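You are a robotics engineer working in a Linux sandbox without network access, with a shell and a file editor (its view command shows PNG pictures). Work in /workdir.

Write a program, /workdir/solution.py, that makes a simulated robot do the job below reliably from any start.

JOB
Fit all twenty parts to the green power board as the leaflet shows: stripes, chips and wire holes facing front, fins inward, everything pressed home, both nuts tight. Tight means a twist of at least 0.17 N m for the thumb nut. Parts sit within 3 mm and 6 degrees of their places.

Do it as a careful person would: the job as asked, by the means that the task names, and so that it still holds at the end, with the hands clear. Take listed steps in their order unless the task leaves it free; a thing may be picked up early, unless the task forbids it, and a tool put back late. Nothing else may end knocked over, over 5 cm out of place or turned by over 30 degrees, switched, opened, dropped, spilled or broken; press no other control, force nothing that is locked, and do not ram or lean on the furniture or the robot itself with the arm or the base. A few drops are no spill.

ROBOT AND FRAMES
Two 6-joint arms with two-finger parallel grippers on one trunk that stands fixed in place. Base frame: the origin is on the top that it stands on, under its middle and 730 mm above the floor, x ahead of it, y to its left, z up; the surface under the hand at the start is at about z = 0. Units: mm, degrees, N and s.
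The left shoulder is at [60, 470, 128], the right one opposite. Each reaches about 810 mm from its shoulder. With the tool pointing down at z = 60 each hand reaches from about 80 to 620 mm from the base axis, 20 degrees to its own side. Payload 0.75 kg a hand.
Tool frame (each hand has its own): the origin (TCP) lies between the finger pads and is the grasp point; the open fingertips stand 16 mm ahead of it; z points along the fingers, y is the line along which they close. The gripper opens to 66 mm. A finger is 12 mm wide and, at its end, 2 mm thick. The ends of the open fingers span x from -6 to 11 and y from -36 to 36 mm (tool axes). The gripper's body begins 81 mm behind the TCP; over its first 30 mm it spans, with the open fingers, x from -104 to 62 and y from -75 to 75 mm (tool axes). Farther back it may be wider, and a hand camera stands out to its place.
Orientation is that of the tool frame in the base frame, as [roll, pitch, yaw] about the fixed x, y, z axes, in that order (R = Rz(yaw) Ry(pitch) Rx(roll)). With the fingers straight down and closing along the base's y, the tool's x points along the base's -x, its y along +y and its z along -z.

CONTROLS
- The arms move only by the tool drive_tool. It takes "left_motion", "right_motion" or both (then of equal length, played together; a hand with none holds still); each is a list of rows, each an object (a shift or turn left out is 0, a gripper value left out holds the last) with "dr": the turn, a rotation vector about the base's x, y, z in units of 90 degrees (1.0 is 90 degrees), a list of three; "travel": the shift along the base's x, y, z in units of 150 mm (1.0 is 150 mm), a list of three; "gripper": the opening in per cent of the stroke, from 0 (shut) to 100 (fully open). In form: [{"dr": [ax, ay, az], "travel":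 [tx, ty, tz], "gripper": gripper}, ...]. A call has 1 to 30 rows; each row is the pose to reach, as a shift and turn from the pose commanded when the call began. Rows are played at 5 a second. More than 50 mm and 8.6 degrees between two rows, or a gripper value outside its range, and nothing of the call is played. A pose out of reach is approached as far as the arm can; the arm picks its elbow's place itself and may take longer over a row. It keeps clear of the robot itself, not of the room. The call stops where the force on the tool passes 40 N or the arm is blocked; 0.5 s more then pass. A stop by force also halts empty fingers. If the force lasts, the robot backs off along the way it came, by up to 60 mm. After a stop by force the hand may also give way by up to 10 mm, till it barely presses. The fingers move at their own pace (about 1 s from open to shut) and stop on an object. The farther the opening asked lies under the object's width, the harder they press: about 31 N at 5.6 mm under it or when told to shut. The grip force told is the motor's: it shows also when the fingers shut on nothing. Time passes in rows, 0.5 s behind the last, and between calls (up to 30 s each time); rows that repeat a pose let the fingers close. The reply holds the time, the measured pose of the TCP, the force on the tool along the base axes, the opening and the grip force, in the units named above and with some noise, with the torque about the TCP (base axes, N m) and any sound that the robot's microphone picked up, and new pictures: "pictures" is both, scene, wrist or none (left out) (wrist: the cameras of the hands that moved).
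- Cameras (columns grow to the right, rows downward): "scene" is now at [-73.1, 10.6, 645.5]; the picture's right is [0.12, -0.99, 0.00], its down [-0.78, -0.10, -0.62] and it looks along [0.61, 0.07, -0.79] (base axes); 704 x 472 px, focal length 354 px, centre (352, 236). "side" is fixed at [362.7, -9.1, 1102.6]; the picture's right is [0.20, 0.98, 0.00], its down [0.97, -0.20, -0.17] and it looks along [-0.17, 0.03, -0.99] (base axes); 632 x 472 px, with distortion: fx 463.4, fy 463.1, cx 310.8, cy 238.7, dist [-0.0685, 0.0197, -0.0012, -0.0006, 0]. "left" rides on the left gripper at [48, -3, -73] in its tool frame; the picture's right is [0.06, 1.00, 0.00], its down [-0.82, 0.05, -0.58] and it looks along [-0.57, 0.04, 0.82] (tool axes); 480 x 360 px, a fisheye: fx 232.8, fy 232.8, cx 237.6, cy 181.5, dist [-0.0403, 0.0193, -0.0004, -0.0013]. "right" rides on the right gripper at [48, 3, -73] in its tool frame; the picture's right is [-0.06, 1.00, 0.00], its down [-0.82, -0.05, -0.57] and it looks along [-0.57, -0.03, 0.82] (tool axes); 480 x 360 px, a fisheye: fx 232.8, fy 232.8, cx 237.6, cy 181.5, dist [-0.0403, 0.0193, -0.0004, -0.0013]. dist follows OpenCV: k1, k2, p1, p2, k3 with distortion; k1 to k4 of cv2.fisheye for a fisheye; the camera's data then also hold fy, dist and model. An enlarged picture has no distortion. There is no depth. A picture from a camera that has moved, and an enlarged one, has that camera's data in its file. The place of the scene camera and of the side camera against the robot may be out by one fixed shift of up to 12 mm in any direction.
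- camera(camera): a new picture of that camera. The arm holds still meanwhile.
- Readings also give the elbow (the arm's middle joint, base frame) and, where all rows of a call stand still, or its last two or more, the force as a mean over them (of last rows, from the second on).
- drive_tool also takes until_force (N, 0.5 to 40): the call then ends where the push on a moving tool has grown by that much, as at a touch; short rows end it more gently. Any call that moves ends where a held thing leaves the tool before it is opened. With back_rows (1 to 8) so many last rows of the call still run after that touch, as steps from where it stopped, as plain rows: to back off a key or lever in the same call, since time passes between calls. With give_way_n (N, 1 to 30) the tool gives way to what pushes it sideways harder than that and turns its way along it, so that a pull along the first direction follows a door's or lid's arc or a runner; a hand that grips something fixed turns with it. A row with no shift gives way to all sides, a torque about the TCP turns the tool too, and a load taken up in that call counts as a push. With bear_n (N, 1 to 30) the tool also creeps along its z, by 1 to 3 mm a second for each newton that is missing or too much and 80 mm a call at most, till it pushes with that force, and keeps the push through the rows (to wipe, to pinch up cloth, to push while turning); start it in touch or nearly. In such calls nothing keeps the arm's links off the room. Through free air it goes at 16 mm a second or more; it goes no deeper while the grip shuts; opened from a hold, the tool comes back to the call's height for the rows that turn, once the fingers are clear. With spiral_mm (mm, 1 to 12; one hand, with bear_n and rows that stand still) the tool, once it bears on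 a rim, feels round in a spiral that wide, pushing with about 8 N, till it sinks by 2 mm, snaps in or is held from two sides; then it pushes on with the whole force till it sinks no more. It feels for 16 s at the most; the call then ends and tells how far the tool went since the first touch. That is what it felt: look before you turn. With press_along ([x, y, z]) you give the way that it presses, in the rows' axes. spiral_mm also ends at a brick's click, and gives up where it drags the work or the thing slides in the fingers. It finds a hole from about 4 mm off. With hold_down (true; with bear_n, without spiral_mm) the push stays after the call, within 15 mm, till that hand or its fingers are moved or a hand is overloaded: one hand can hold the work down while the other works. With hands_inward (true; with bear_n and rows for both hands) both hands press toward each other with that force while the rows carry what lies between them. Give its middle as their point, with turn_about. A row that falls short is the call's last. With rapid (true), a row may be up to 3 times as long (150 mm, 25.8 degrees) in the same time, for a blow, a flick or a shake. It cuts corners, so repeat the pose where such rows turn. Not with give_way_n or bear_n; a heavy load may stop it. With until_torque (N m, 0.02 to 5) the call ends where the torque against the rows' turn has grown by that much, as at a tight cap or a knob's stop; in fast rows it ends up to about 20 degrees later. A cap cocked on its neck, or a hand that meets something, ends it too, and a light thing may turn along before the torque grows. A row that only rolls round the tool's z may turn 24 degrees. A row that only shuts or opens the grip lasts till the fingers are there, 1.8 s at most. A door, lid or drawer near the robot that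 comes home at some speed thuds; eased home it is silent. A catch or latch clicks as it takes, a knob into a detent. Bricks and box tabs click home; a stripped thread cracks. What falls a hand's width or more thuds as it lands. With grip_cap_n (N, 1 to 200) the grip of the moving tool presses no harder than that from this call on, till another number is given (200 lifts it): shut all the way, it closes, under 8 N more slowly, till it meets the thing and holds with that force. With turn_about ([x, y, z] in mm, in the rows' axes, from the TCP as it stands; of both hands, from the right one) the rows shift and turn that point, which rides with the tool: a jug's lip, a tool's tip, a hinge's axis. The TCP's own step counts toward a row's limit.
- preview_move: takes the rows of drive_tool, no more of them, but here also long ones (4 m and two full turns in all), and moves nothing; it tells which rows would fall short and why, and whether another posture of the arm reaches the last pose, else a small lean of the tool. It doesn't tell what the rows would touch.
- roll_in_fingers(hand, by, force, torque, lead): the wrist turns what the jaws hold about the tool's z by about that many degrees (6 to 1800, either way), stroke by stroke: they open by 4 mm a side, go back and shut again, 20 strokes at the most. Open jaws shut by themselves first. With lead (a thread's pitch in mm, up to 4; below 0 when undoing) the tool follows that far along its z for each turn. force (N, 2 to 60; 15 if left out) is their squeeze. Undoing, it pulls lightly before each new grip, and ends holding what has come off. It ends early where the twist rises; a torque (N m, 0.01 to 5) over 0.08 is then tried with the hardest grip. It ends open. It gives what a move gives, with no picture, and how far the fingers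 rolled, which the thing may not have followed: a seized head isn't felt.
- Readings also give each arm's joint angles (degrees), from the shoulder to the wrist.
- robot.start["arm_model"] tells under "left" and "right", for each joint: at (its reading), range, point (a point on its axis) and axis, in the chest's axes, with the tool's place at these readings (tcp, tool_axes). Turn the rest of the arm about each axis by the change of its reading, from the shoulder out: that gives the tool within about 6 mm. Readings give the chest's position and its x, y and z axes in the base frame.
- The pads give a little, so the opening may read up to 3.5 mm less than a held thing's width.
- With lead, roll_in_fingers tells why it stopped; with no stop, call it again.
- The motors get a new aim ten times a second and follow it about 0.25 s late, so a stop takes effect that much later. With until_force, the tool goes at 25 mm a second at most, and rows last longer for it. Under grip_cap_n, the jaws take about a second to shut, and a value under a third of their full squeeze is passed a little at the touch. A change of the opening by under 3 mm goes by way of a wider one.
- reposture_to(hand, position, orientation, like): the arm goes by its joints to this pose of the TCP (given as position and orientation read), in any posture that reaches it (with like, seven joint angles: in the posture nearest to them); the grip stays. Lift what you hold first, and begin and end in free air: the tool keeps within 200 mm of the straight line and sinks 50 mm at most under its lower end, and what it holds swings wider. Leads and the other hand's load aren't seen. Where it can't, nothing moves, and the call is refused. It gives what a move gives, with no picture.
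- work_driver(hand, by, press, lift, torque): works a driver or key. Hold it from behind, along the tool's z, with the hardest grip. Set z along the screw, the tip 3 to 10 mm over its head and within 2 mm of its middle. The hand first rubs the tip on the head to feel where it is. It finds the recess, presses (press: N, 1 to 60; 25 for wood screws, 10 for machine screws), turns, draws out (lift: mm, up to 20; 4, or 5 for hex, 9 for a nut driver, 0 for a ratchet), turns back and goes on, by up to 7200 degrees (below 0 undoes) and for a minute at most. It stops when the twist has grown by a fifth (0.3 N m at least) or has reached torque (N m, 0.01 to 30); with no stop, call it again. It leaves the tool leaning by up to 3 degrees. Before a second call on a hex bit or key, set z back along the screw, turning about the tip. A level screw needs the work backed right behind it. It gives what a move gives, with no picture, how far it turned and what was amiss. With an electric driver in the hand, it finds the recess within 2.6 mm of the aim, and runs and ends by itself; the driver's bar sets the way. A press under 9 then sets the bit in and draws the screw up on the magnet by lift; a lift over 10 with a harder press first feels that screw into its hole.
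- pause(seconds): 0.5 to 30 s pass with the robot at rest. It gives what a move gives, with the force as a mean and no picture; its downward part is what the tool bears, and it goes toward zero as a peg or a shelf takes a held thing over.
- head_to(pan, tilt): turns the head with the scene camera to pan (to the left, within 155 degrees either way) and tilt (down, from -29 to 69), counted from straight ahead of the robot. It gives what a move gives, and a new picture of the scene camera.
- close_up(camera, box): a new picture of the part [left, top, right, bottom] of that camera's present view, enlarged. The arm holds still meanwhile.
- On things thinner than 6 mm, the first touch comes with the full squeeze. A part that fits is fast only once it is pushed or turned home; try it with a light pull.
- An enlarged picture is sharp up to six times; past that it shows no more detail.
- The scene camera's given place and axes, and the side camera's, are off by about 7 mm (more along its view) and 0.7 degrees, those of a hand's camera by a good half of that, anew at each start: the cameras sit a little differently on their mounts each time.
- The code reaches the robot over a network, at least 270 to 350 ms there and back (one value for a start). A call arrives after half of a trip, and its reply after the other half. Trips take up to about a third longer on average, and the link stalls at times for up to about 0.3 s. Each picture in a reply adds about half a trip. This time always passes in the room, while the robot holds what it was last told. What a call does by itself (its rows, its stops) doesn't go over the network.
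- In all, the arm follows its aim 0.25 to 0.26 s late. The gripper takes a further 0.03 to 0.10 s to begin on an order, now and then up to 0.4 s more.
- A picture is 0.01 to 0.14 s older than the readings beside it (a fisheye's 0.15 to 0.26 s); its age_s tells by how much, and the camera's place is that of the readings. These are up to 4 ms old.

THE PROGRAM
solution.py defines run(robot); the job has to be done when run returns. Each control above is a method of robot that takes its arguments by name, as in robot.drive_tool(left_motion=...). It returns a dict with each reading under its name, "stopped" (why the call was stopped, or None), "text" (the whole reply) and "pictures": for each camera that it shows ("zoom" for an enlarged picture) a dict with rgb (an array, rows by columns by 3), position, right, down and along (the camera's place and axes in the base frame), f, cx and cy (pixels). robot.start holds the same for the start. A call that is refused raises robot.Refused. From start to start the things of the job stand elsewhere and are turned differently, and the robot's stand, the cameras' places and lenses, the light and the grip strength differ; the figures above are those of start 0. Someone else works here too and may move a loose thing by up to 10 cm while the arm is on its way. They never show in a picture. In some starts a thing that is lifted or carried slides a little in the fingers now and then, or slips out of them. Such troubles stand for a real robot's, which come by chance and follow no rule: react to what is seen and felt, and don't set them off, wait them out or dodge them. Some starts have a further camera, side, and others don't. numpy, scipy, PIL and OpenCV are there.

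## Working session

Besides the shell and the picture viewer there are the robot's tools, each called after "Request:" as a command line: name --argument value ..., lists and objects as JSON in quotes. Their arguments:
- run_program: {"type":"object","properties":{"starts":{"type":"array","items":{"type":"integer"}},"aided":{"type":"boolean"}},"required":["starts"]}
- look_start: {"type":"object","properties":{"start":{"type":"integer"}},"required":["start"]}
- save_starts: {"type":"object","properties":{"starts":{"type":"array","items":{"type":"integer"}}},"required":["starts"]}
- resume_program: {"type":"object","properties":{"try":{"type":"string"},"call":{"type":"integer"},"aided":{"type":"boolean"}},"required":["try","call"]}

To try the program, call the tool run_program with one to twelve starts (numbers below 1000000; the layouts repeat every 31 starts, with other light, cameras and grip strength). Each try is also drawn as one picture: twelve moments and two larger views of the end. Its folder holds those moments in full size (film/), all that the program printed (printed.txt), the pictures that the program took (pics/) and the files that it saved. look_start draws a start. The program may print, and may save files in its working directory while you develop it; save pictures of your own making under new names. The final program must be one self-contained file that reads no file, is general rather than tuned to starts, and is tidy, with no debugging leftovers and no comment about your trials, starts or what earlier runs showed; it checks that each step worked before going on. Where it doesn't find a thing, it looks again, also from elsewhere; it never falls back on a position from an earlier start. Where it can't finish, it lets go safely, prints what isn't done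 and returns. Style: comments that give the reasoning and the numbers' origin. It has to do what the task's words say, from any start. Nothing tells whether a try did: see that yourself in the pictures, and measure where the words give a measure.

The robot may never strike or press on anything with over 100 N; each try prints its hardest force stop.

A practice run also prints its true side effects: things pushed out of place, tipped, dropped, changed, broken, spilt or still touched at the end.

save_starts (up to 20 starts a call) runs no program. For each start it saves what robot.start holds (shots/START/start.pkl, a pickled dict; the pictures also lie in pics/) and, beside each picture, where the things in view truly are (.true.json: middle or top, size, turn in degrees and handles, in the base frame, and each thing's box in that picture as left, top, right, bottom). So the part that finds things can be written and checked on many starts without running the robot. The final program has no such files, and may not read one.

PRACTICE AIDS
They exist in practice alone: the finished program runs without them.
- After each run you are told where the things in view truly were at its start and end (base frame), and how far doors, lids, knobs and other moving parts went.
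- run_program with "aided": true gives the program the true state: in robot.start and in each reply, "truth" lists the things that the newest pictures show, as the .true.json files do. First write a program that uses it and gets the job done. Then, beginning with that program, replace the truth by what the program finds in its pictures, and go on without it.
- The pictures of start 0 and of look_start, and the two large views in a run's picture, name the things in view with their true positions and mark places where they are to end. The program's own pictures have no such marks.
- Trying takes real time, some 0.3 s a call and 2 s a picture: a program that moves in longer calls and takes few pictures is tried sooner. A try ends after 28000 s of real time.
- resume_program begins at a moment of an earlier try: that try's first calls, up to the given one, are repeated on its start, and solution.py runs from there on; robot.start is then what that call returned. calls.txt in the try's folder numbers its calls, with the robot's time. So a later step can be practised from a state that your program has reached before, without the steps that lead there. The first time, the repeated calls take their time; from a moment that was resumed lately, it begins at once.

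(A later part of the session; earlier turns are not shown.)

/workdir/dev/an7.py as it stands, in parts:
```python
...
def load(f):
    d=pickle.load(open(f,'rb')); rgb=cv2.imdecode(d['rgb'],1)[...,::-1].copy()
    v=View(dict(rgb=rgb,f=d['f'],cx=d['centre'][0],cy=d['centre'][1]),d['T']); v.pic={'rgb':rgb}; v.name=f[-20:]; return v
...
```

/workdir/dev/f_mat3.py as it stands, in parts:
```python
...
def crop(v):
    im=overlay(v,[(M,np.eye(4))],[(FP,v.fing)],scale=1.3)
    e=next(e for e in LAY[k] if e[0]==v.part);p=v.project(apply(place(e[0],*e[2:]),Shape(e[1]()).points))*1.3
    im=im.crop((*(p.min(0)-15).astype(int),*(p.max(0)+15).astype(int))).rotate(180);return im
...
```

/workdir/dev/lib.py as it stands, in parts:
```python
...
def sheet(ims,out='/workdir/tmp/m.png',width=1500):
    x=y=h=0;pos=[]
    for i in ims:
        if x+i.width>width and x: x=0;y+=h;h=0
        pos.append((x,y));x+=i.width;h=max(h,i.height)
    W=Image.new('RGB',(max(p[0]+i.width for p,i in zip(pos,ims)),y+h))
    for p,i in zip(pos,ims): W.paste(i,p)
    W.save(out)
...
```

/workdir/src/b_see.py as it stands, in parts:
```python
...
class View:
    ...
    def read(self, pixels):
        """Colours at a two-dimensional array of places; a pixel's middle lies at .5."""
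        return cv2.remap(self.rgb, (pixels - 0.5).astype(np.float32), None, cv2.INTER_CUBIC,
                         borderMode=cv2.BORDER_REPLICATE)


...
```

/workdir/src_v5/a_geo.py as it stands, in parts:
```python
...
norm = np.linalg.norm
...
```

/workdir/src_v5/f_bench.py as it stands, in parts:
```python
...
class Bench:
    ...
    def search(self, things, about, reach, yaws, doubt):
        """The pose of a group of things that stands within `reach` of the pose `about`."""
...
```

Request:
run_program --starts '[31,32,33,34,35,36,37,38,39,40,41,42]'

```text
start 31: the program ran to its end; ended at 1297 s after 845 calls; force stops 0; side effects: none; picture: runs/036_start31/film.png
truly, at the start (base frame, mm): transistor heat sink middle [322.0, 416.0, 32.0], turned -77.0 degrees; transistor heat sink middle [351.0, 288.0, 32.0], turned -77.0 degrees; cooling fan middle [419.0, 298.0, 39.0], turned 13.0 degrees; clamp bar middle [393.0, 416.0, 19.0], turned -77.0 degrees; film capacitor middle [257.0, 431.0, 24.0], turned -77.0 degrees; film capacitor middle [272.0, 364.0, 24.0], turned -77.0 degrees; large transformer middle [357.0, -269.0, 33.0], turned -105.0 degrees; small transformer middle [250.0, -365.0, 24.0], turned -105.0 degrees; ring choke middle [333.0, -354.0, 31.0], turned -15.0 degrees; relay middle [187.0, -344.0, 22.0], turned -105.0 degrees; thumb nut middle [286.0, 301.0, 22.0], turned -77.0 degrees; thumb nut middle [299.0, 242.0, 22.0], turned -77.0 degrees; striped capacitor middle [197.0, 419.0, 34.0], turned -77.0 degrees; striped capacitor middle [211.0, 357.0, 34.0], turned 13.0 degrees; striped capacitor middle [224.0, 294.0, 34.0], turned 103.0 degrees; striped capacitor middle [238.0, 232.0, 34.0], turned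 -77.0 degrees
truly, at the end (base frame, mm): transistor heat sink middle [437.0, 80.0, 40.0], turned -90.0 degrees; transistor heat sink middle [384.0, 80.0, 40.0], turned 90.0 degrees; cooling fan middle [410.0, 146.0, 47.0], turned 90.0 degrees; clamp bar middle [409.0, 79.0, 68.0], turned -90.0 degrees; film capacitor middle [338.0, 120.0, 32.0], turned -90.0 degrees; film capacitor middle [338.0, 62.0, 32.0], turned -90.0 degrees; large transformer middle [422.0, -16.0, 41.0], turned -90.0 degrees; small transformer middle [348.0, 4.0, 32.0], turned -90.0 degrees; ring choke middle [434.0, -89.0, 39.0], turned 90.0 degrees; relay middle [388.0, -89.0, 30.0], turned -90.0 degrees; thumb nut middle [410.0, 110.0, 81.0], turned -154.0 degrees; thumb nut middle [410.0, 50.0, 81.0], turned -158.0 degrees; striped capacitor middle [290.0, 135.0, 42.0], turned -90.0 degrees; striped capacitor middle [290.0, 93.0, 42.0], turned -90.0 degrees; striped capacitor middle [290.0, 51.0, 42.0], turned -90.0 degrees; striped capacitor middle [290.0, 9.0, 42.0], turned -90.0 degrees
TROUBLE 791 red card it does not sit right

start 32: the program ran to its end; ended at 1319 s after 812 calls; force stops 0; side effects: none; picture: runs/036_start32/film.png
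truly, at the start (base frame, mm): transistor heat sink middle [331.0, 484.0, 32.0], turned -89.0 degrees; transistor heat sink middle [333.0, 353.0, 32.0], turned -89.0 degrees; cooling fan middle [402.0, 349.0, 39.0], turned 1.0 degrees; clamp bar middle [401.0, 470.0, 19.0], turned -89.0 degrees; film capacitor middle [270.0, 513.0, 24.0], turned -89.0 degrees; film capacitor middle [271.0, 444.0, 24.0], turned -89.0 degrees; large transformer middle [451.0, -199.0, 33.0], turned -79.0 degrees; small transformer middle [397.0, -332.0, 24.0], turned -79.0 degrees; ring choke middle [467.0, -285.0, 31.0], turned 11.0 degrees; relay middle [332.0, -341.0, 22.0], turned -79.0 degrees; thumb nut middle [272.0, 379.0, 22.0], turned -89.0 degrees; thumb nut middle [273.0, 319.0, 22.0], turned -89.0 degrees; striped capacitor middle [209.0, 513.0, 34.0], turned -89.0 degrees; striped capacitor middle [210.0, 449.0, 34.0], turned 1.0 degrees; striped capacitor middle [211.0, 385.0, 34.0], turned 91.0 degrees; striped capacitor middle [212.0, 322.0, 34.0], turned -89.0 degrees
truly, at the end (base frame, mm): transistor heat sink middle [436.0, 130.0, 40.0], turned -90.0 degrees; transistor heat sink middle [384.0, 130.0, 40.0], turned 90.0 degrees; cooling fan middle [410.0, 195.0, 47.0], turned 90.0 degrees; clamp bar middle [411.0, 129.0, 68.0], turned -90.0 degrees; film capacitor middle [338.0, 170.0, 32.0], turned -90.0 degrees; film capacitor middle [338.0, 112.0, 32.0], turned -90.0 degrees; large transformer middle [422.0, 34.0, 41.0], turned -90.0 degrees; small transformer middle [348.0, 54.0, 32.0], turned -90.0 degrees; ring choke middle [434.0, -39.0, 39.0], turned 90.0 degrees; relay middle [388.0, -39.0, 30.0], turned -90.0 degrees; thumb nut middle [410.0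, 160.0, 81.0], turned -156.0 degrees; thumb nut middle [410.0, 100.0, 81.0], turned -150.0 degrees; striped capacitor middle [290.0, 185.0, 42.0], turned -90.0 degrees; striped capacitor middle [290.0, 143.0, 42.0], turned -90.0 degrees; striped capacitor middle [290.0, 101.0, 42.0], turned -90.0 degrees; striped capacitor middle [291.0, 59.0, 42.0], turned -90.0 degrees
TROUBLE 199 fuse it does not sit right

start 33: the program ran to its end; ended at 1254 s after 760 calls; force stops 0; side effects: none; picture: runs/036_start33/film.png
truly, at the start (base frame, mm): transistor heat sink middle [342.0, 416.0, 32.0], turned -95.0 degrees; transistor heat sink middle [330.0, 286.0, 32.0], turned -95.0 degrees; cooling fan middle [399.0, 274.0, 39.0], turned -5.0 degrees; clamp bar middle [409.0, 395.0, 19.0], turned -95.0 degrees; film capacitor middle [284.0, 451.0, 24.0], turned -95.0 degrees; film capacitor middle [278.0, 382.0, 24.0], turned -95.0 degrees; large transformer middle [332.0, -285.0, 33.0], turned -100.0 degrees; small transformer middle [233.0, -390.0, 24.0], turned -100.0 degrees; ring choke middle [316.0, -372.0, 31.0], turned -10.0 degrees; relay middle [169.0, -375.0, 22.0], turned -100.0 degrees; thumb nut middle [272.0, 318.0, 22.0], turned -95.0 degrees; thumb nut middle [267.0, 258.0, 22.0], turned -95.0 degrees; striped capacitor middle [223.0, 457.0, 34.0], turned -95.0 degrees; striped capacitor middle [218.0, 393.0, 34.0], turned -5.0 degrees; striped capacitor middle [212.0, 330.0, 34.0], turned 85.0 degrees; striped capacitor middle [206.0, 267.0, 34.0], turned -95.0 degrees
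truly, at the end (base frame, mm): transistor heat sink middle [387.0, 80.0, 40.0], turned -90.0 degrees; transistor heat sink middle [334.0, 80.0, 40.0], turned 90.0 degrees; cooling fan middle [361.0, 144.0, 47.0], turned 90.0 degrees; clamp bar middle [361.0, 80.0, 68.0], turned -90.0 degrees; film capacitor middle [288.0, 120.0, 32.0], turned -90.0 degrees; film capacitor middle [288.0, 62.0, 32.0], turned -90.0 degrees; large transformer middle [372.0, -16.0, 41.0], turned -90.0 degrees; small transformer middle [298.0, 4.0, 32.0], turned -90.0 degrees; ring choke middle [384.0, -89.0, 39.0], turned 90.0 degrees; relay middle [338.0, -89.0, 30.0], turned -90.0 degrees; thumb nut middle [360.0, 110.0, 81.0], turned -92.0 degrees; thumb nut middle [360.0, 50.0, 81.0], turned -114.0 degrees; striped capacitor middle [241.0, 135.0, 42.0], turned -90.0 degrees; striped capacitor middle [240.0, 93.0, 42.0], turned -90.0 degrees; striped capacitor middle [240.0, 51.0, 42.0], turned -90.0 degrees; striped capacitor middle [240.0, 10.0, 42.0], turned -90.0 degrees

start 34: the program ran to its end; ended at 1262 s after 799 calls; force stops 0; side effects: none; picture: runs/036_start34/film.png
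truly, at the start (base frame, mm): transistor heat sink middle [362.0, 493.0, 32.0], turned -90.0 degrees; transistor heat sink middle [361.0, 362.0, 32.0], turned -90.0 degrees; cooling fan middle [430.0, 356.0, 39.0], turned 0.0 degrees; clamp bar middle [431.0, 477.0, 19.0], turned -90.0 degrees; film capacitor middle [301.0, 522.0, 24.0], turned -90.0 degrees; film capacitor middle [301.0, 453.0, 24.0], turned -90.0 degrees; large transformer middle [459.0, -242.0, 33.0], turned -101.0 degrees; small transformer middle [359.0, -345.0, 24.0], turned -101.0 degrees; ring choke middle [442.0, -328.0, 31.0], turned -11.0 degrees; relay middle [295.0, -328.0, 22.0], turned -101.0 degrees; thumb nut middle [301.0, 388.0, 22.0], turned -90.0 degrees; thumb nut middle [300.0, 328.0, 22.0], turned -90.0 degrees; striped capacitor middle [240.0, 523.0, 34.0], turned -90.0 degrees; striped capacitor middle [240.0, 460.0, 34.0], turned 0.0 degrees; striped capacitor middle [239.0, 396.0, 34.0], turned 90.0 degrees; striped capacitor middle [239.0, 332.0, 34.0], turned -90.0 degrees
truly, at the end (base frame, mm): transistor heat sink middle [436.0, 130.0, 40.0], turned -90.0 degrees; transistor heat sink middle [384.0, 130.0, 40.0], turned 90.0 degrees; cooling fan middle [410.0, 194.0, 47.0], turned 90.0 degrees; clamp bar middle [410.0, 130.0, 68.0], turned -90.0 degrees; film capacitor middle [338.0, 170.0, 32.0], turned -90.0 degrees; film capacitor middle [338.0, 112.0, 32.0], turned -90.0 degrees; large transformer middle [422.0, 34.0, 41.0], turned -90.0 degrees; small transformer middle [348.0, 54.0, 32.0], turned -90.0 degrees; ring choke middle [434.0, -39.0, 39.0], turned 90.0 degrees; relay middle [388.0, -39.0, 30.0], turned -90.0 degrees; thumb nut middle [410.0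, 160.0, 81.0], turned 152.0 degrees; thumb nut middle [410.0, 100.0, 81.0], turned -129.0 degrees; striped capacitor middle [290.0, 185.0, 42.0], turned -90.0 degrees; striped capacitor middle [290.0, 143.0, 42.0], turned -90.0 degrees; striped capacitor middle [290.0, 101.0, 42.0], turned -90.0 degrees; striped capacitor middle [290.0, 59.0, 42.0], turned -90.0 degrees
TROUBLE 774 blue card it does not sit right

start 35: the program ran to its end; ended at 1259 s after 783 calls; force stops 0; side effects: none; picture: runs/036_start35/film.png
truly, at the start (base frame, mm): transistor heat sink middle [332.0, 424.0, 32.0], turned -94.0 degrees; transistor heat sink middle [322.0, 294.0, 32.0], turned -94.0 degrees; cooling fan middle [391.0, 283.0, 39.0], turned -4.0 degrees; clamp bar middle [400.0, 403.0, 19.0], turned -94.0 degrees; film capacitor middle [274.0, 458.0, 24.0], turned -94.0 degrees; film capacitor middle [269.0, 389.0, 24.0], turned -94.0 degrees; large transformer middle [392.0, -245.0, 33.0], turned -87.0 degrees; small transformer middle [320.0, -369.0, 24.0], turned -87.0 degrees; ring choke middle [396.0, -333.0, 31.0], turned 3.0 degrees; relay middle [254.0, -369.0, 22.0], turned -87.0 degrees; thumb nut middle [264.0, 325.0, 22.0], turned -94.0 degrees; thumb nut middle [259.0, 265.0, 22.0], turned -94.0 degrees; striped capacitor middle [213.0, 464.0, 34.0], turned -94.0 degrees; striped capacitor middle [208.0, 400.0, 34.0], turned -4.0 degrees; striped capacitor middle [203.0, 337.0, 34.0], turned 86.0 degrees; striped capacitor middle [198.0, 273.0, 34.0], turned -94.0 degrees
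truly, at the end (base frame, mm): transistor heat sink middle [387.0, 80.0, 40.0], turned -90.0 degrees; transistor heat sink middle [333.0, 80.0, 40.0], turned 91.0 degrees; cooling fan middle [359.0, 145.0, 47.0], turned 90.0 degrees; clamp bar middle [360.0, 79.0, 68.0], turned -90.0 degrees; film capacitor middle [288.0, 120.0, 32.0], turned -90.0 degrees; film capacitor middle [288.0, 62.0, 32.0], turned -90.0 degrees; large transformer middle [372.0, -16.0, 41.0], turned -90.0 degrees; small transformer middle [298.0, 4.0, 32.0], turned -90.0 degrees; ring choke middle [384.0, -88.0, 39.0], turned 90.0 degrees; relay middle [338.0, -89.0, 30.0], turned -90.0 degrees; thumb nut middle [360.0, 110.0, 81.0], turned -98.0 degrees; thumb nut middle [360.0, 50.0, 81.0], turned -99.0 degrees; striped capacitor middle [240.0, 135.0, 42.0], turned -90.0 degrees; striped capacitor middle [241.0, 93.0, 42.0], turned -90.0 degrees; striped capacitor middle [240.0, 51.0, 42.0], turned -90.0 degrees; striped capacitor middle [241.0, 9.0, 42.0], turned -90.0 degrees

start 36: the program ran to its end; ended at 1217 s after 759 calls; force stops 0; side effects: none; picture: runs/036_start36/film.png
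truly, at the start (base frame, mm): transistor heat sink middle [346.0, 451.0, 32.0], turned -96.0 degrees; transistor heat sink middle [333.0, 320.0, 32.0], turned -96.0 degrees; cooling fan middle [401.0, 308.0, 39.0], turned -6.0 degrees; clamp bar middle [413.0, 428.0, 19.0], turned -96.0 degrees; film capacitor middle [289.0, 485.0, 24.0], turned -96.0 degrees; film capacitor middle [282.0, 417.0, 24.0], turned -96.0 degrees; large transformer middle [470.0, -242.0, 33.0], turned -94.0 degrees; small transformer middle [383.0, -356.0, 24.0], turned -94.0 degrees; ring choke middle [463.0, -330.0, 31.0], turned -4.0 degrees; relay middle [317.0, -348.0, 22.0], turned -94.0 degrees; thumb nut middle [275.0, 353.0, 22.0], turned -96.0 degrees; thumb nut middle [269.0, 293.0, 22.0], turned -96.0 degrees; striped capacitor middle [228.0, 492.0, 34.0], turned -96.0 degrees; striped capacitor middle [221.0, 429.0, 34.0], turned -6.0 degrees; striped capacitor middle [215.0, 366.0, 34.0], turned 84.0 degrees; striped capacitor middle [209.0, 302.0, 34.0], turned -96.0 degrees
truly, at the end (base frame, mm): transistor heat sink middle [436.0, 130.0, 40.0], turned -90.0 degrees; transistor heat sink middle [383.0, 130.0, 40.0], turned 90.0 degrees; cooling fan middle [410.0, 196.0, 47.0], turned 90.0 degrees; clamp bar middle [410.0, 130.0, 68.0], turned -90.0 degrees; film capacitor middle [338.0, 170.0, 32.0], turned -90.0 degrees; film capacitor middle [338.0, 112.0, 32.0], turned -90.0 degrees; large transformer middle [422.0, 34.0, 41.0], turned -90.0 degrees; small transformer middle [348.0, 54.0, 32.0], turned -90.0 degrees; ring choke middle [434.0, -39.0, 39.0], turned 90.0 degrees; relay middle [388.0, -39.0, 30.0], turned -90.0 degrees; thumb nut middle [410.0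, 160.0, 81.0], turned -155.0 degrees; thumb nut middle [410.0, 100.0, 81.0], turned -146.0 degrees; striped capacitor middle [291.0, 185.0, 42.0], turned -90.0 degrees; striped capacitor middle [290.0, 143.0, 42.0], turned -90.0 degrees; striped capacitor middle [290.0, 101.0, 42.0], turned -90.0 degrees; striped capacitor middle [290.0, 58.0, 43.0], turned -90.0 degrees
TROUBLE 703 red card it does not sit right

start 37: the program ran to its end; ended at 1547 s after 952 calls; force stops 1, the hardest at 41 N; side effects: none; picture: runs/036_start37/film.png
truly, at the start (base frame, mm): transistor heat sink middle [327.0, 418.0, 32.0], turned -89.0 degrees; transistor heat sink middle [329.0, 288.0, 32.0], turned -89.0 degrees; cooling fan middle [398.0, 283.0, 39.0], turned 1.0 degrees; clamp bar middle [396.0, 404.0, 19.0], turned -89.0 degrees; film capacitor middle [266.0, 447.0, 24.0], turned -89.0 degrees; film capacitor middle [267.0, 378.0, 24.0], turned -89.0 degrees; large transformer middle [405.0, -308.0, 33.0], turned -108.0 degrees; small transformer middle [294.0, -398.0, 24.0], turned -108.0 degrees; ring choke middle [378.0, -391.0, 31.0], turned -18.0 degrees; relay middle [232.0, -375.0, 22.0], turned -108.0 degrees; thumb nut middle [268.0, 313.0, 22.0], turned -89.0 degrees; thumb nut middle [269.0, 253.0, 22.0], turned -89.0 degrees; striped capacitor middle [204.0, 447.0, 34.0], turned -89.0 degrees; striped capacitor middle [205.0, 383.0, 34.0], turned 1.0 degrees; striped capacitor middle [206.0, 319.0, 34.0], turned 91.0 degrees; striped capacitor middle [207.0, 256.0, 34.0], turned -89.0 degrees
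truly, at the end (base frame, mm): transistor heat sink middle [387.0, 81.0, 40.0], turned -90.0 degrees; transistor heat sink middle [334.0, 80.0, 40.0], turned 90.0 degrees; cooling fan middle [359.0, 146.0, 47.0], turned 90.0 degrees; clamp bar middle [360.0, 80.0, 68.0], turned -90.0 degrees; film capacitor middle [288.0, 120.0, 32.0], turned -90.0 degrees; film capacitor middle [288.0, 62.0, 32.0], turned -90.0 degrees; large transformer middle [372.0, -16.0, 41.0], turned -90.0 degrees; small transformer middle [298.0, 5.0, 32.0], turned -90.0 degrees; ring choke middle [384.0, -88.0, 39.0], turned 90.0 degrees; relay middle [338.0, -89.0, 30.0], turned -90.0 degrees; thumb nut middle [360.0, 110.0, 81.0], turned -159.0 degrees; thumb nut middle [360.0, 50.0, 81.0], turned -147.0 degrees; striped capacitor middle [240.0, 135.0, 42.0], turned -90.0 degrees; striped capacitor middle [241.0, 93.0, 42.0], turned -90.0 degrees; striped capacitor middle [241.0, 51.0, 42.0], turned -90.0 degrees; striped capacitor middle [240.0, 9.0, 42.0], turned -90.0 degrees
TROUBLE 251 fuse it would not go in
TROUBLE 283 fuse the fingers did not get it

start 38: the program ran to its end; ended at 1206 s after 784 calls; force stops 0; side effects: none; picture: runs/036_start38/film.png
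truly, at the start (base frame, mm): transistor heat sink middle [333.0, 425.0, 32.0], turned -92.0 degrees; transistor heat sink middle [328.0, 294.0, 32.0], turned -92.0 degrees; cooling fan middle [397.0, 286.0, 39.0], turned -2.0 degrees; clamp bar middle [401.0, 407.0, 19.0], turned -92.0 degrees; film capacitor middle [273.0, 456.0, 24.0], turned -92.0 degrees; film capacitor middle [271.0, 387.0, 24.0], turned -92.0 degrees; large transformer middle [374.0, -266.0, 33.0], turned -94.0 degrees; small transformer middle [289.0, -381.0, 24.0], turned -94.0 degrees; ring choke middle [369.0, -353.0, 31.0], turned -4.0 degrees; relay middle [223.0, -373.0, 22.0], turned -94.0 degrees; thumb nut middle [268.0, 323.0, 22.0], turned -92.0 degrees; thumb nut middle [266.0, 263.0, 22.0], turned -92.0 degrees; striped capacitor middle [212.0, 459.0, 34.0], turned -92.0 degrees; striped capacitor middle [210.0, 396.0, 34.0], turned -2.0 degrees; striped capacitor middle [207.0, 332.0, 34.0], turned 88.0 degrees; striped capacitor middle [205.0, 269.0, 34.0], turned -92.0 degrees
truly, at the end (base frame, mm): transistor heat sink middle [386.0, 80.0, 40.0], turned -90.0 degrees; transistor heat sink middle [334.0, 80.0, 40.0], turned 90.0 degrees; cooling fan middle [360.0, 146.0, 47.0], turned 90.0 degrees; clamp bar middle [361.0, 79.0, 68.0], turned -90.0 degrees; film capacitor middle [288.0, 120.0, 32.0], turned -90.0 degrees; film capacitor middle [288.0, 62.0, 32.0], turned -90.0 degrees; large transformer middle [372.0, -16.0, 41.0], turned -90.0 degrees; small transformer middle [298.0, 4.0, 32.0], turned -90.0 degrees; ring choke middle [384.0, -89.0, 39.0], turned 90.0 degrees; relay middle [338.0, -89.0, 30.0], turned -90.0 degrees; thumb nut middle [360.0,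 110.0, 81.0], turned -156.0 degrees; thumb nut middle [360.0, 50.0, 81.0], turned -137.0 degrees; striped capacitor middle [240.0, 135.0, 42.0], turned -90.0 degrees; striped capacitor middle [241.0, 93.0, 42.0], turned -90.0 degrees; striped capacitor middle [239.0, 51.0, 42.0], turned -90.0 degrees; striped capacitor middle [241.0, 8.0, 42.0], turned -90.0 degrees

start 39: the program ran to its end; ended at 1226 s after 754 calls; force stops 0; side effects: none; picture: runs/036_start39/film.png
truly, at the start (base frame, mm): transistor heat sink middle [353.0, 419.0, 32.0], turned -83.0 degrees; transistor heat sink middle [368.0, 288.0, 32.0], turned -83.0 degrees; cooling fan middle [437.0, 291.0, 39.0], turned 7.0 degrees; clamp bar middle [423.0, 411.0, 19.0], turned -83.0 degrees; film capacitor middle [289.0, 440.0, 24.0], turned -83.0 degrees; film capacitor middle [297.0, 372.0, 24.0], turned -83.0 degrees; large transformer middle [412.0, -281.0, 33.0], turned -75.0 degrees; small transformer middle [367.0, -417.0, 24.0], turned -75.0 degrees; ring choke middle [434.0, -366.0, 31.0], turned 15.0 degrees; relay middle [302.0, -430.0, 22.0], turned -75.0 degrees; thumb nut middle [305.0, 308.0, 22.0], turned -83.0 degrees; thumb nut middle [312.0, 248.0, 22.0], turned -83.0 degrees; striped capacitor middle [228.0, 434.0, 34.0], turned -83.0 degrees; striped capacitor middle [236.0, 371.0, 34.0], turned 7.0 degrees; striped capacitor middle [243.0, 308.0, 34.0], turned 97.0 degrees; striped capacitor middle [251.0, 244.0, 34.0], turned -83.0 degrees
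truly, at the end (base frame, mm): transistor heat sink middle [437.0, 80.0, 40.0], turned -90.0 degrees; transistor heat sink middle [383.0, 81.0, 40.0], turned 90.0 degrees; cooling fan middle [410.0, 145.0, 47.0], turned 90.0 degrees; clamp bar middle [410.0, 80.0, 68.0], turned -90.0 degrees; film capacitor middle [338.0, 120.0, 32.0], turned -90.0 degrees; film capacitor middle [338.0, 62.0, 32.0], turned -90.0 degrees; large transformer middle [422.0, -16.0, 41.0], turned -90.0 degrees; small transformer middle [348.0, 4.0, 32.0], turned -90.0 degrees; ring choke middle [434.0, -88.0, 39.0], turned 90.0 degrees; relay middle [388.0, -88.0, 30.0], turned -90.0 degrees; thumb nut middle [410.0, 110.0, 81.0], turned -107.0 degrees; thumb nut middle [410.0, 50.0, 81.0], turned -90.0 degrees; striped capacitor middle [290.0, 135.0, 42.0], turned -90.0 degrees; striped capacitor middle [290.0, 93.0, 42.0], turned -90.0 degrees; striped capacitor middle [290.0, 51.0, 42.0], turned -90.0 degrees; striped capacitor middle [289.0, 9.0, 42.0], turned -90.0 degrees

start 40: the program ran to its end; ended at 1258 s after 795 calls; force stops 0; side effects: none; picture: runs/036_start40/film.png
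truly, at the start (base frame, mm): transistor heat sink middle [317.0, 404.0, 32.0], turned -84.0 degrees; transistor heat sink middle [331.0, 274.0, 32.0], turned -84.0 degrees; cooling fan middle [401.0, 276.0, 39.0], turned 6.0 degrees; clamp bar middle [388.0, 396.0, 19.0], turned -84.0 degrees; film capacitor middle [254.0, 426.0, 24.0], turned -84.0 degrees; film capacitor middle [261.0, 357.0, 24.0], turned -84.0 degrees; large transformer middle [367.0, -322.0, 33.0], turned -127.0 degrees; small transformer middle [233.0, -372.0, 24.0], turned -127.0 degrees; ring choke middle [315.0, -393.0, 31.0], turned -37.0 degrees; relay middle [182.0, -330.0, 22.0], turned -127.0 degrees; thumb nut middle [268.0, 293.0, 22.0], turned -84.0 degrees; thumb nut middle [275.0, 234.0, 22.0], turned -84.0 degrees; striped capacitor middle [193.0, 420.0, 34.0], turned -84.0 degrees; striped capacitor middle [200.0, 357.0, 34.0], turned 6.0 degrees; striped capacitor middle [207.0, 294.0, 34.0], turned 96.0 degrees; striped capacitor middle [214.0, 230.0, 34.0], turned -84.0 degrees
truly, at the end (base frame, mm): transistor heat sink middle [437.0, 80.0, 40.0], turned -90.0 degrees; transistor heat sink middle [383.0, 80.0, 40.0], turned 90.0 degrees; cooling fan middle [410.0, 145.0, 47.0], turned 90.0 degrees; clamp bar middle [410.0, 79.0, 68.0], turned -90.0 degrees; film capacitor middle [338.0, 120.0, 32.0], turned -90.0 degrees; film capacitor middle [338.0, 62.0, 32.0], turned -90.0 degrees; large transformer middle [422.0, -16.0, 41.0], turned -90.0 degrees; small transformer middle [348.0, 4.0, 32.0], turned -90.0 degrees; ring choke middle [434.0, -89.0, 39.0], turned 90.0 degrees; relay middle [388.0, -89.0, 30.0], turned -90.0 degrees; thumb nut middle [410.0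, 110.0, 81.0], turned -91.0 degrees; thumb nut middle [410.0, 50.0, 81.0], turned -95.0 degrees; striped capacitor middle [290.0, 135.0, 42.0], turned -90.0 degrees; striped capacitor middle [290.0, 93.0, 42.0], turned -90.0 degrees; striped capacitor middle [290.0, 52.0, 42.0], turned -90.0 degrees; striped capacitor middle [291.0, 8.0, 42.0], turned -90.0 degrees
TROUBLE 742 red card it does not sit right

start 41: the program ran to its end; ended at 1799 s after 1028 calls; force stops 0; side effects: none; picture: runs/036_start41/film.png
truly, at the start (base frame, mm): transistor heat sink middle [407.0, 474.0, 32.0], turned -94.0 degrees; transistor heat sink middle [397.0, 343.0, 32.0], turned -94.0 degrees; cooling fan middle [466.0, 333.0, 39.0], turned -4.0 degrees; clamp bar middle [475.0, 454.0, 19.0], turned -94.0 degrees; film capacitor middle [348.0, 507.0, 24.0], turned -94.0 degrees; film capacitor middle [343.0, 438.0, 24.0], turned -94.0 degrees; large transformer middle [319.0, -227.0, 33.0], turned -99.0 degrees; small transformer middle [223.0, -334.0, 24.0], turned -99.0 degrees; ring choke middle [305.0, -314.0, 31.0], turned -9.0 degrees; relay middle [159.0, -321.0, 22.0], turned -99.0 degrees; thumb nut middle [339.0, 374.0, 22.0], turned -94.0 degrees; thumb nut middle [335.0, 314.0, 22.0], turned -94.0 degrees; striped capacitor middle [287.0, 512.0, 34.0], turned -94.0 degrees; striped capacitor middle [283.0, 449.0, 34.0], turned -4.0 degrees; striped capacitor middle [278.0, 385.0, 34.0], turned 86.0 degrees; striped capacitor middle [274.0, 322.0, 34.0], turned -94.0 degrees
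truly, at the end (base frame, mm): transistor heat sink middle [437.0, 130.0, 40.0], turned -90.0 degrees; transistor heat sink middle [384.0, 130.0, 40.0], turned 90.0 degrees; cooling fan middle [411.0, 196.0, 47.0], turned 90.0 degrees; clamp bar middle [410.0, 130.0, 68.0], turned -90.0 degrees; film capacitor middle [338.0, 170.0, 32.0], turned -90.0 degrees; film capacitor middle [338.0, 112.0, 32.0], turned -90.0 degrees; large transformer middle [422.0, 34.0, 41.0], turned -90.0 degrees; small transformer middle [348.0, 54.0, 32.0], turned -90.0 degrees; ring choke middle [434.0, -39.0, 39.0], turned 90.0 degrees; relay middle [388.0, -39.0, 30.0], turned -90.0 degrees; thumb nut middle [410.0, 160.0, 81.0], turned -98.0 degrees; thumb nut middle [410.0, 100.0, 81.0], turned -154.0 degrees; striped capacitor middle [291.0, 185.0, 42.0], turned -90.0 degrees; striped capacitor middle [290.0, 143.0, 42.0], turned -90.0 degrees; striped capacitor middle [290.0, 101.0, 42.0], turned -90.0 degrees; striped capacitor middle [290.0, 59.0, 42.0], turned -90.0 degrees
TROUBLE 236 ring choke it does not sit right
TROUBLE 313 ring choke it is nowhere to be seen
TROUBLE 403 ring choke it is nowhere to be seen
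TROUBLE 420 ring choke it does not sit right

start 42: the program ran to its end; ended at 959 s after 588 calls; force stops 1, the hardest at 45 N; side effects: none; picture: runs/036_start42/film.png
truly, at the start (base frame, mm): transistor heat sink middle [323.0, 436.0, 32.0], turned -90.0 degrees; transistor heat sink middle [323.0, 305.0, 32.0], turned -90.0 degrees; cooling fan middle [392.0, 300.0, 39.0], turned 0.0 degrees; clamp bar middle [392.0, 421.0, 19.0], turned -90.0 degrees; film capacitor middle [262.0, 465.0, 24.0], turned -90.0 degrees; film capacitor middle [262.0, 396.0, 24.0], turned -90.0 degrees; large transformer middle [336.0, -319.0, 33.0], turned -115.0 degrees; small transformer middle [215.0, -396.0, 24.0], turned -115.0 degrees; ring choke middle [300.0, -399.0, 31.0], turned -25.0 degrees; relay middle [157.0, -365.0, 22.0], turned -115.0 degrees; thumb nut middle [262.0, 332.0, 22.0], turned -90.0 degrees; thumb nut middle [262.0, 272.0, 22.0], turned -90.0 degrees; striped capacitor middle [201.0, 466.0, 34.0], turned -90.0 degrees; striped capacitor middle [201.0, 402.0, 34.0], turned 0.0 degrees; striped capacitor middle [201.0, 339.0, 34.0], turned 90.0 degrees; striped capacitor middle [201.0, 275.0, 34.0], turned -90.0 degrees
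truly, at the end (base frame, mm): transistor heat sink middle [125.0, 42.0, 15.0], turned 0.0 degrees; transistor heat sink middle [323.0, 305.0, 32.0], turned -90.0 degrees; cooling fan middle [359.0, 145.0, 47.0], turned 90.0 degrees; clamp bar middle [392.0, 421.0, 19.0], turned -90.0 degrees; film capacitor middle [288.0, 120.0, 32.0], turned -90.0 degrees; film capacitor middle [288.0, 62.0, 32.0], turned -90.0 degrees; large transformer middle [372.0, -16.0, 41.0], turned -90.0 degrees; small transformer middle [298.0, 4.0, 32.0], turned -90.0 degrees; ring choke middle [384.0, -89.0, 39.0], turned 90.0 degrees; relay middle [338.0, -89.0, 30.0], turned -90.0 degrees; thumb nut middle [263.0, 332.0, 22.0], turned -90.0 degrees; thumb nut middle [263.0, 272.0, 22.0], turned -90.0 degrees; striped capacitor middle [201.0, 466.0, 34.0], turned -90.0 degrees; striped capacitor middle [201.0, 402.0, 34.0], turned 0.0 degrees; striped capacitor middle [201.0, 339.0, 34.0], turned 90.0 degrees; striped capacitor middle [201.0, 275.0, 34.0], turned -90.0 degrees
TROUBLE 89 small transformer it does not sit right
TROUBLE 333 rear heat sink it slipped out of the fingers
TROUBLE 356 rear heat sink the hand met something
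TROUBLE 414 rear heat sink the fingers did not get it
TROUBLE 438 rear heat sink it has to be gripped anew
TROUBLE 490 rear heat sink it is not where it was
TROUBLE 514 rear heat sink the fingers did not get down to it
TROUBLE 551 rear heat sink it is not where it was
TROUBLE 585 rear heat sink the fingers did not get it
Stopped: rear heat sink: the fingers did not get it
Not fitted: rear heat sink, front heat sink, clamp bar, right thumb nut, left thumb nut, striped capacitor 1, striped capacitor 2, striped capacitor 3, striped capacitor 4, red card, blue card
```

```bash
cd /workdir/dev && cat > ends.py <<'E'
import sys,glob,pickle,cv2,numpy as np
from PIL import Image,ImageDraw
from lib import sheet
ims=[]
for r in sorted(glob.glob(f'/workdir/runs/{sys.argv[1]}_start*')):
    fs=sorted(glob.glob(r+'/f*_end.pkl'))
    if not fs: continue
    d=pickle.load(open(fs[-1],'rb'));rgb=cv2.imdecode(d['rgb'],1)[...,::-1]
    I=Image.fromarray((255*(rgb/255)**.8).astype(np.uint8)); w,h=I.size
    I=I.crop((int(w*.08),0,int(w*.92),int(h*.9))).resize((500,int(500*h*.9/(w*.84))),Image.LANCZOS); ImageDraw.Draw(I).text((2,2),r.split('start')[-1],fill=(255,255,0)); ims.append(I)
sheet(ims,width=1500)
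E
python ends.py 036; cd ..; for s in 31 32 34 36 40 41 42; do f=runs/036_start$s/log.txt; for n in $(grep "does not sit right" $f | cut -d' ' -f1); do echo -n "$s: "; grep -E "^$n .*(RESULT)" $f | cut -c1-150; done; done; grep -c DOUBTED runs/036*/log.txt | tr '\n' ' '
```

```text
31: 791 1218s RESULT red card q0.88 [ 0.32 -0.22  3.74  1.07  0.05  0.58]
32: 199 296s RESULT fuse q0.82 [-0.18 -0.5   2.58  0.74 -0.26 -0.95]
34: 774 1225s RESULT blue card q0.91 [ 0.12 -0.23  2.31  1.89 -0.36 -0.28]
36: 703 1134s RESULT red card q0.93 [ 0.34 -0.    2.52  1.23 -1.01 -0.4 ]
40: 742 1177s RESULT red card q0.98 [-0.15  0.33  3.64 -2.09  0.34 -0.04]
41: 236 362s RESULT ring choke q0.89 [ 0.65  0.31  2.35  0.85 -0.26  0.08]
41: 420 743s RESULT ring choke q0.86 [0.61 0.23 2.57 0.65 0.12 0.41]
42: 89 120s RESULT small transformer q0.91 [-0.29  0.25  2.49 -0.7  -1.12 -0.19]
runs/036_start31/log.txt:0 runs/036_start32/log.txt:0 runs/036_start33/log.txt:0 runs/036_start34/log.txt:0 runs/036_start35/log.txt:0 runs/036_start36/log.txt:0 runs/036_start37/log.txt:0 runs/036_start38/log.txt:0 runs/036_start39/log.txt:0 runs/036_start40/log.txt:0 runs/036_start41/log.txt:0 runs/036_start42/log.txt:0 
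```

View /workdir/tmp/m.png

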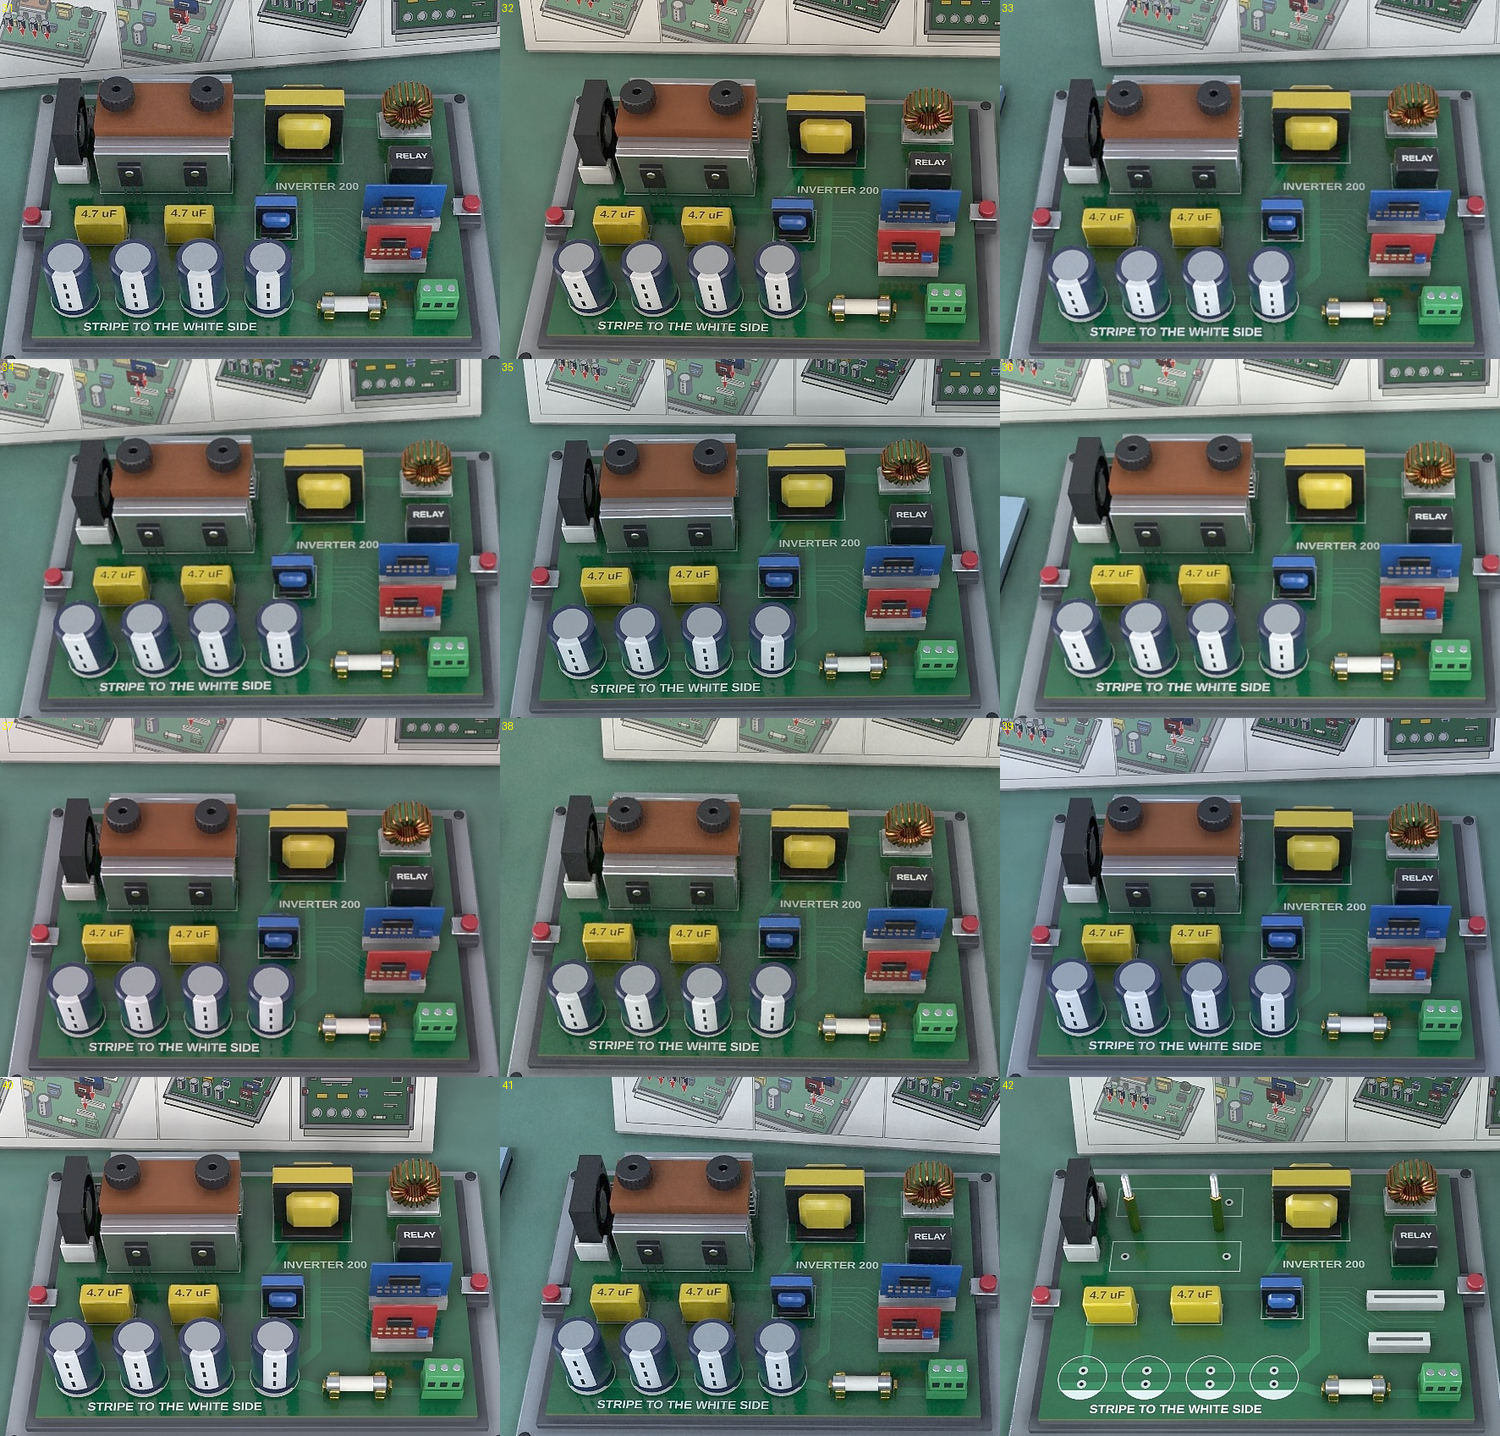

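```bash
cd /workdir && for p in "31 791" "32 199" "34 774" "36 703" "40 742" "41 236" "42 89"; do set -- $p; grep -E "^$2 .*(fit)" runs/036_start$1/log.txt | sed -E 's/\[ +/[/g; s/  +/ /g' | cut -c1-140 | tail -2; done; python - <<'E'
import glob,re,numpy as np,collections
D=collections.defaultdict(list)
for f in glob.glob('/workdir/runs/036*/log.txt'):
    L=open(f).read().split('\n')
    for i,l in enumerate(L):
        m=re.search(r'(RESULT|SITS) (.*) q([\d.]+) \[(.*)\]',l)
        if m and 'nut' not in m.group(2):
            a,b=[(float(re.search(r'q([\d.]+)',x).group(1)),np.array(re.search(r'\[([^\]]*)\]',x).group(1).split(),float)) for x in L[i-2:i]]
            D[re.sub(r' \d$','',m.group(2))].append((a[0],a[1][2],b[0],b[1][2]+5,np.linalg.norm(a[1][:2]),np.linalg.norm(a[1][3:])))
np.set_printoptions(precision=2,suppress=True,linewidth=200)
for k,v in D.items():
    v=np.array(v); print('%-22s'%k,len(v),'q0 min %.2f'%v[:,0].min(),'z0',np.percentile(v[:,1],[0,50,100]),'q5-q0 max %.2f'%(v[:,2]-v[:,0]).max(),'z5',np.percentile(v[:,3],[0,50,100]),'xy %.1f ang %.1f'%(v[:,4].max(),v[:,5].max()))
E
```

```text
791 1218s fit part q0.85 88 [0.24 -0.02 -0.89 0.08 0.59 0.49] +- [0.23 0.45 1.17 1.59 0.45 0.37]
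791 1218s fit part q0.88 100 [0.32 -0.22 -1.26 1.07 0.05 0.58] +- [0.19 0.41 1.62 1.2 0.35 0.37]
199 296s fit part q0.77 62 [-0.11 0.26 1.15 -0.74 0.04 0. ] +- [0.12 0.33 0.79 1.29 2. 0.63]
199 296s fit part q0.82 60 [-0.18 -0.5 -2.42 0.74 -0.26 -0.95] +- [0.19 0.36 0.74 1.12 1.89 0.58]
774 1225s fit part q0.89 179 [0.1 0.08 0.53 0.8 -0.39 -0.28] +- [0.12 0.39 1.01 0.99 0.22 0.21]
774 1225s fit part q0.91 181 [0.12 -0.23 -2.69 1.89 -0.36 -0.28] +- [0.13 0.45 1.11 1.24 0.21 0.21]
703 1134s fit part q0.90 119 [0.29 0.49 0.17 -0.48 -0.77 0.01] +- [0.16 0.38 1.08 0.85 0.3 0.29]
703 1134s fit part q0.93 119 [0.34 -0. -2.48 1.23 -1.01 -0.4 ] +- [0.18 0.44 1.22 1.25 0.29 0.29]
742 1177s fit part q0.96 140 [-0.15 0.15 0.2 -1.51 0.24 -0.05] +- [0.13 0.43 1.19 0.87 0.23 0.25]
742 1177s fit part q0.98 157 [-0.15 0.33 -1.36 -2.09 0.34 -0.04] +- [0.13 0.41 0.91 0.75 0.21 0.24]
236 362s fit part q0.85 157 [0.63 0.34 1.77 0.49 -0.13 0.8 ] +- [0.22 0.17 0.39 0.3 0.41 0.51]
236 362s fit part q0.89 157 [0.65 0.31 -2.65 0.85 -0.26 0.08] +- [0.21 0.18 0.36 0.29 0.35 0.46]
89 120s fit part q0.91 162 [-0.17 0.39 1.53 -0.54 -0.68 -0.16] +- [0.21 0.22 0.55 0.66 0.52 0.53]
89 120s fit part q0.91 162 [-0.29 0.25 -2.51 -0.7 -1.12 -0.19] +- [0.22 0.26 0.55 0.62 0.5 0.53]
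relay                  24 q0 min 0.82 z0 [-2.04 -0.94  0.09] q5-q0 max 0.09 z5 [-0.97  0.16  1.66] xy 0.8 ang 4.1
small transformer      25 q0 min 0.79 z0 [-0.25  0.67  1.91] q5-q0 max 0.04 z5 [0.   1.11 2.67] xy 0.7 ang 1.5
right film capacitor   24 q0 min 0.73 z0 [-0.62 -0.1   0.6 ] q5-q0 max 0.08 z5 [-0.39  0.2   1.09] xy 0.6 ang 1.6
left film capacitor    24 q0 min 0.77 z0 [-0.64 -0.23  0.9 ] q5-q0 max 0.08 z5 [-0.42  0.29  1.55] xy 0.7 ang 1.4
terminal block         12 q0 min 0.99 z0 [0.57 1.13 1.47] q5-q0 max 0.00 z5 [1.47 2.05 2.51] xy 0.5 ang 1.8
fuse                   13 q0 min 0.74 z0 [0.38 0.98 1.57] q5-q0 max 0.05 z5 [0.76 1.85 2.58] xy 0.4 ang 1.4
ring choke             28 q0 min 0.71 z0 [-0.84  0.76  2.5 ] q5-q0 max 0.04 z5 [-0.77  1.18  2.57] xy 1.1 ang 2.0
large transformer      24 q0 min 0.76 z0 [-0.93 -0.    1.65] q5-q0 max 0.05 z5 [-0.85  0.09  1.69] xy 0.7 ang 1.0
fan                    24 q0 min 0.85 z0 [-0.62 -0.04  1.1 ] q5-q0 max 0.03 z5 [-0.51  0.29  1.16] xy 0.8 ang 2.3
rear heat sink         24 q0 min 0.82 z0 [-0.93  0.98  4.16] q5-q0 max 0.09 z5 [-0.82  1.09  4.17] xy 1.3 ang 3.7
front heat sink        22 q0 min 0.81 z0 [0.24 0.61 1.47] q5-q0 max 0.07 z5 [0.31 0.69 1.61] xy 0.9 ang 1.0
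clamp bar              22 q0 min 0.93 z0 [-0.49 -0.21  0.04] q5-q0 max 0.01 z5 [-0.44 -0.11  0.12] xy 1.2 ang 0.9
striped capacitor      44 q0 min 0.83 z0 [-2.48  0.58  1.45] q5-q0 max 0.07 z5 [-2.13  0.95  1.96] xy 1.1 ang 3.0
red card               14 q0 min 0.85 z0 [-1.67  0.15  1.09] q5-q0 max 0.03 z5 [1.81 3.69 5.27] xy 0.6 ang 2.6
blue card              12 q0 min 0.86 z0 [-0.63  0.24  1.57] q5-q0 max 0.02 z5 [1.04 4.07 7.58] xy 0.6 ang 2.7
```

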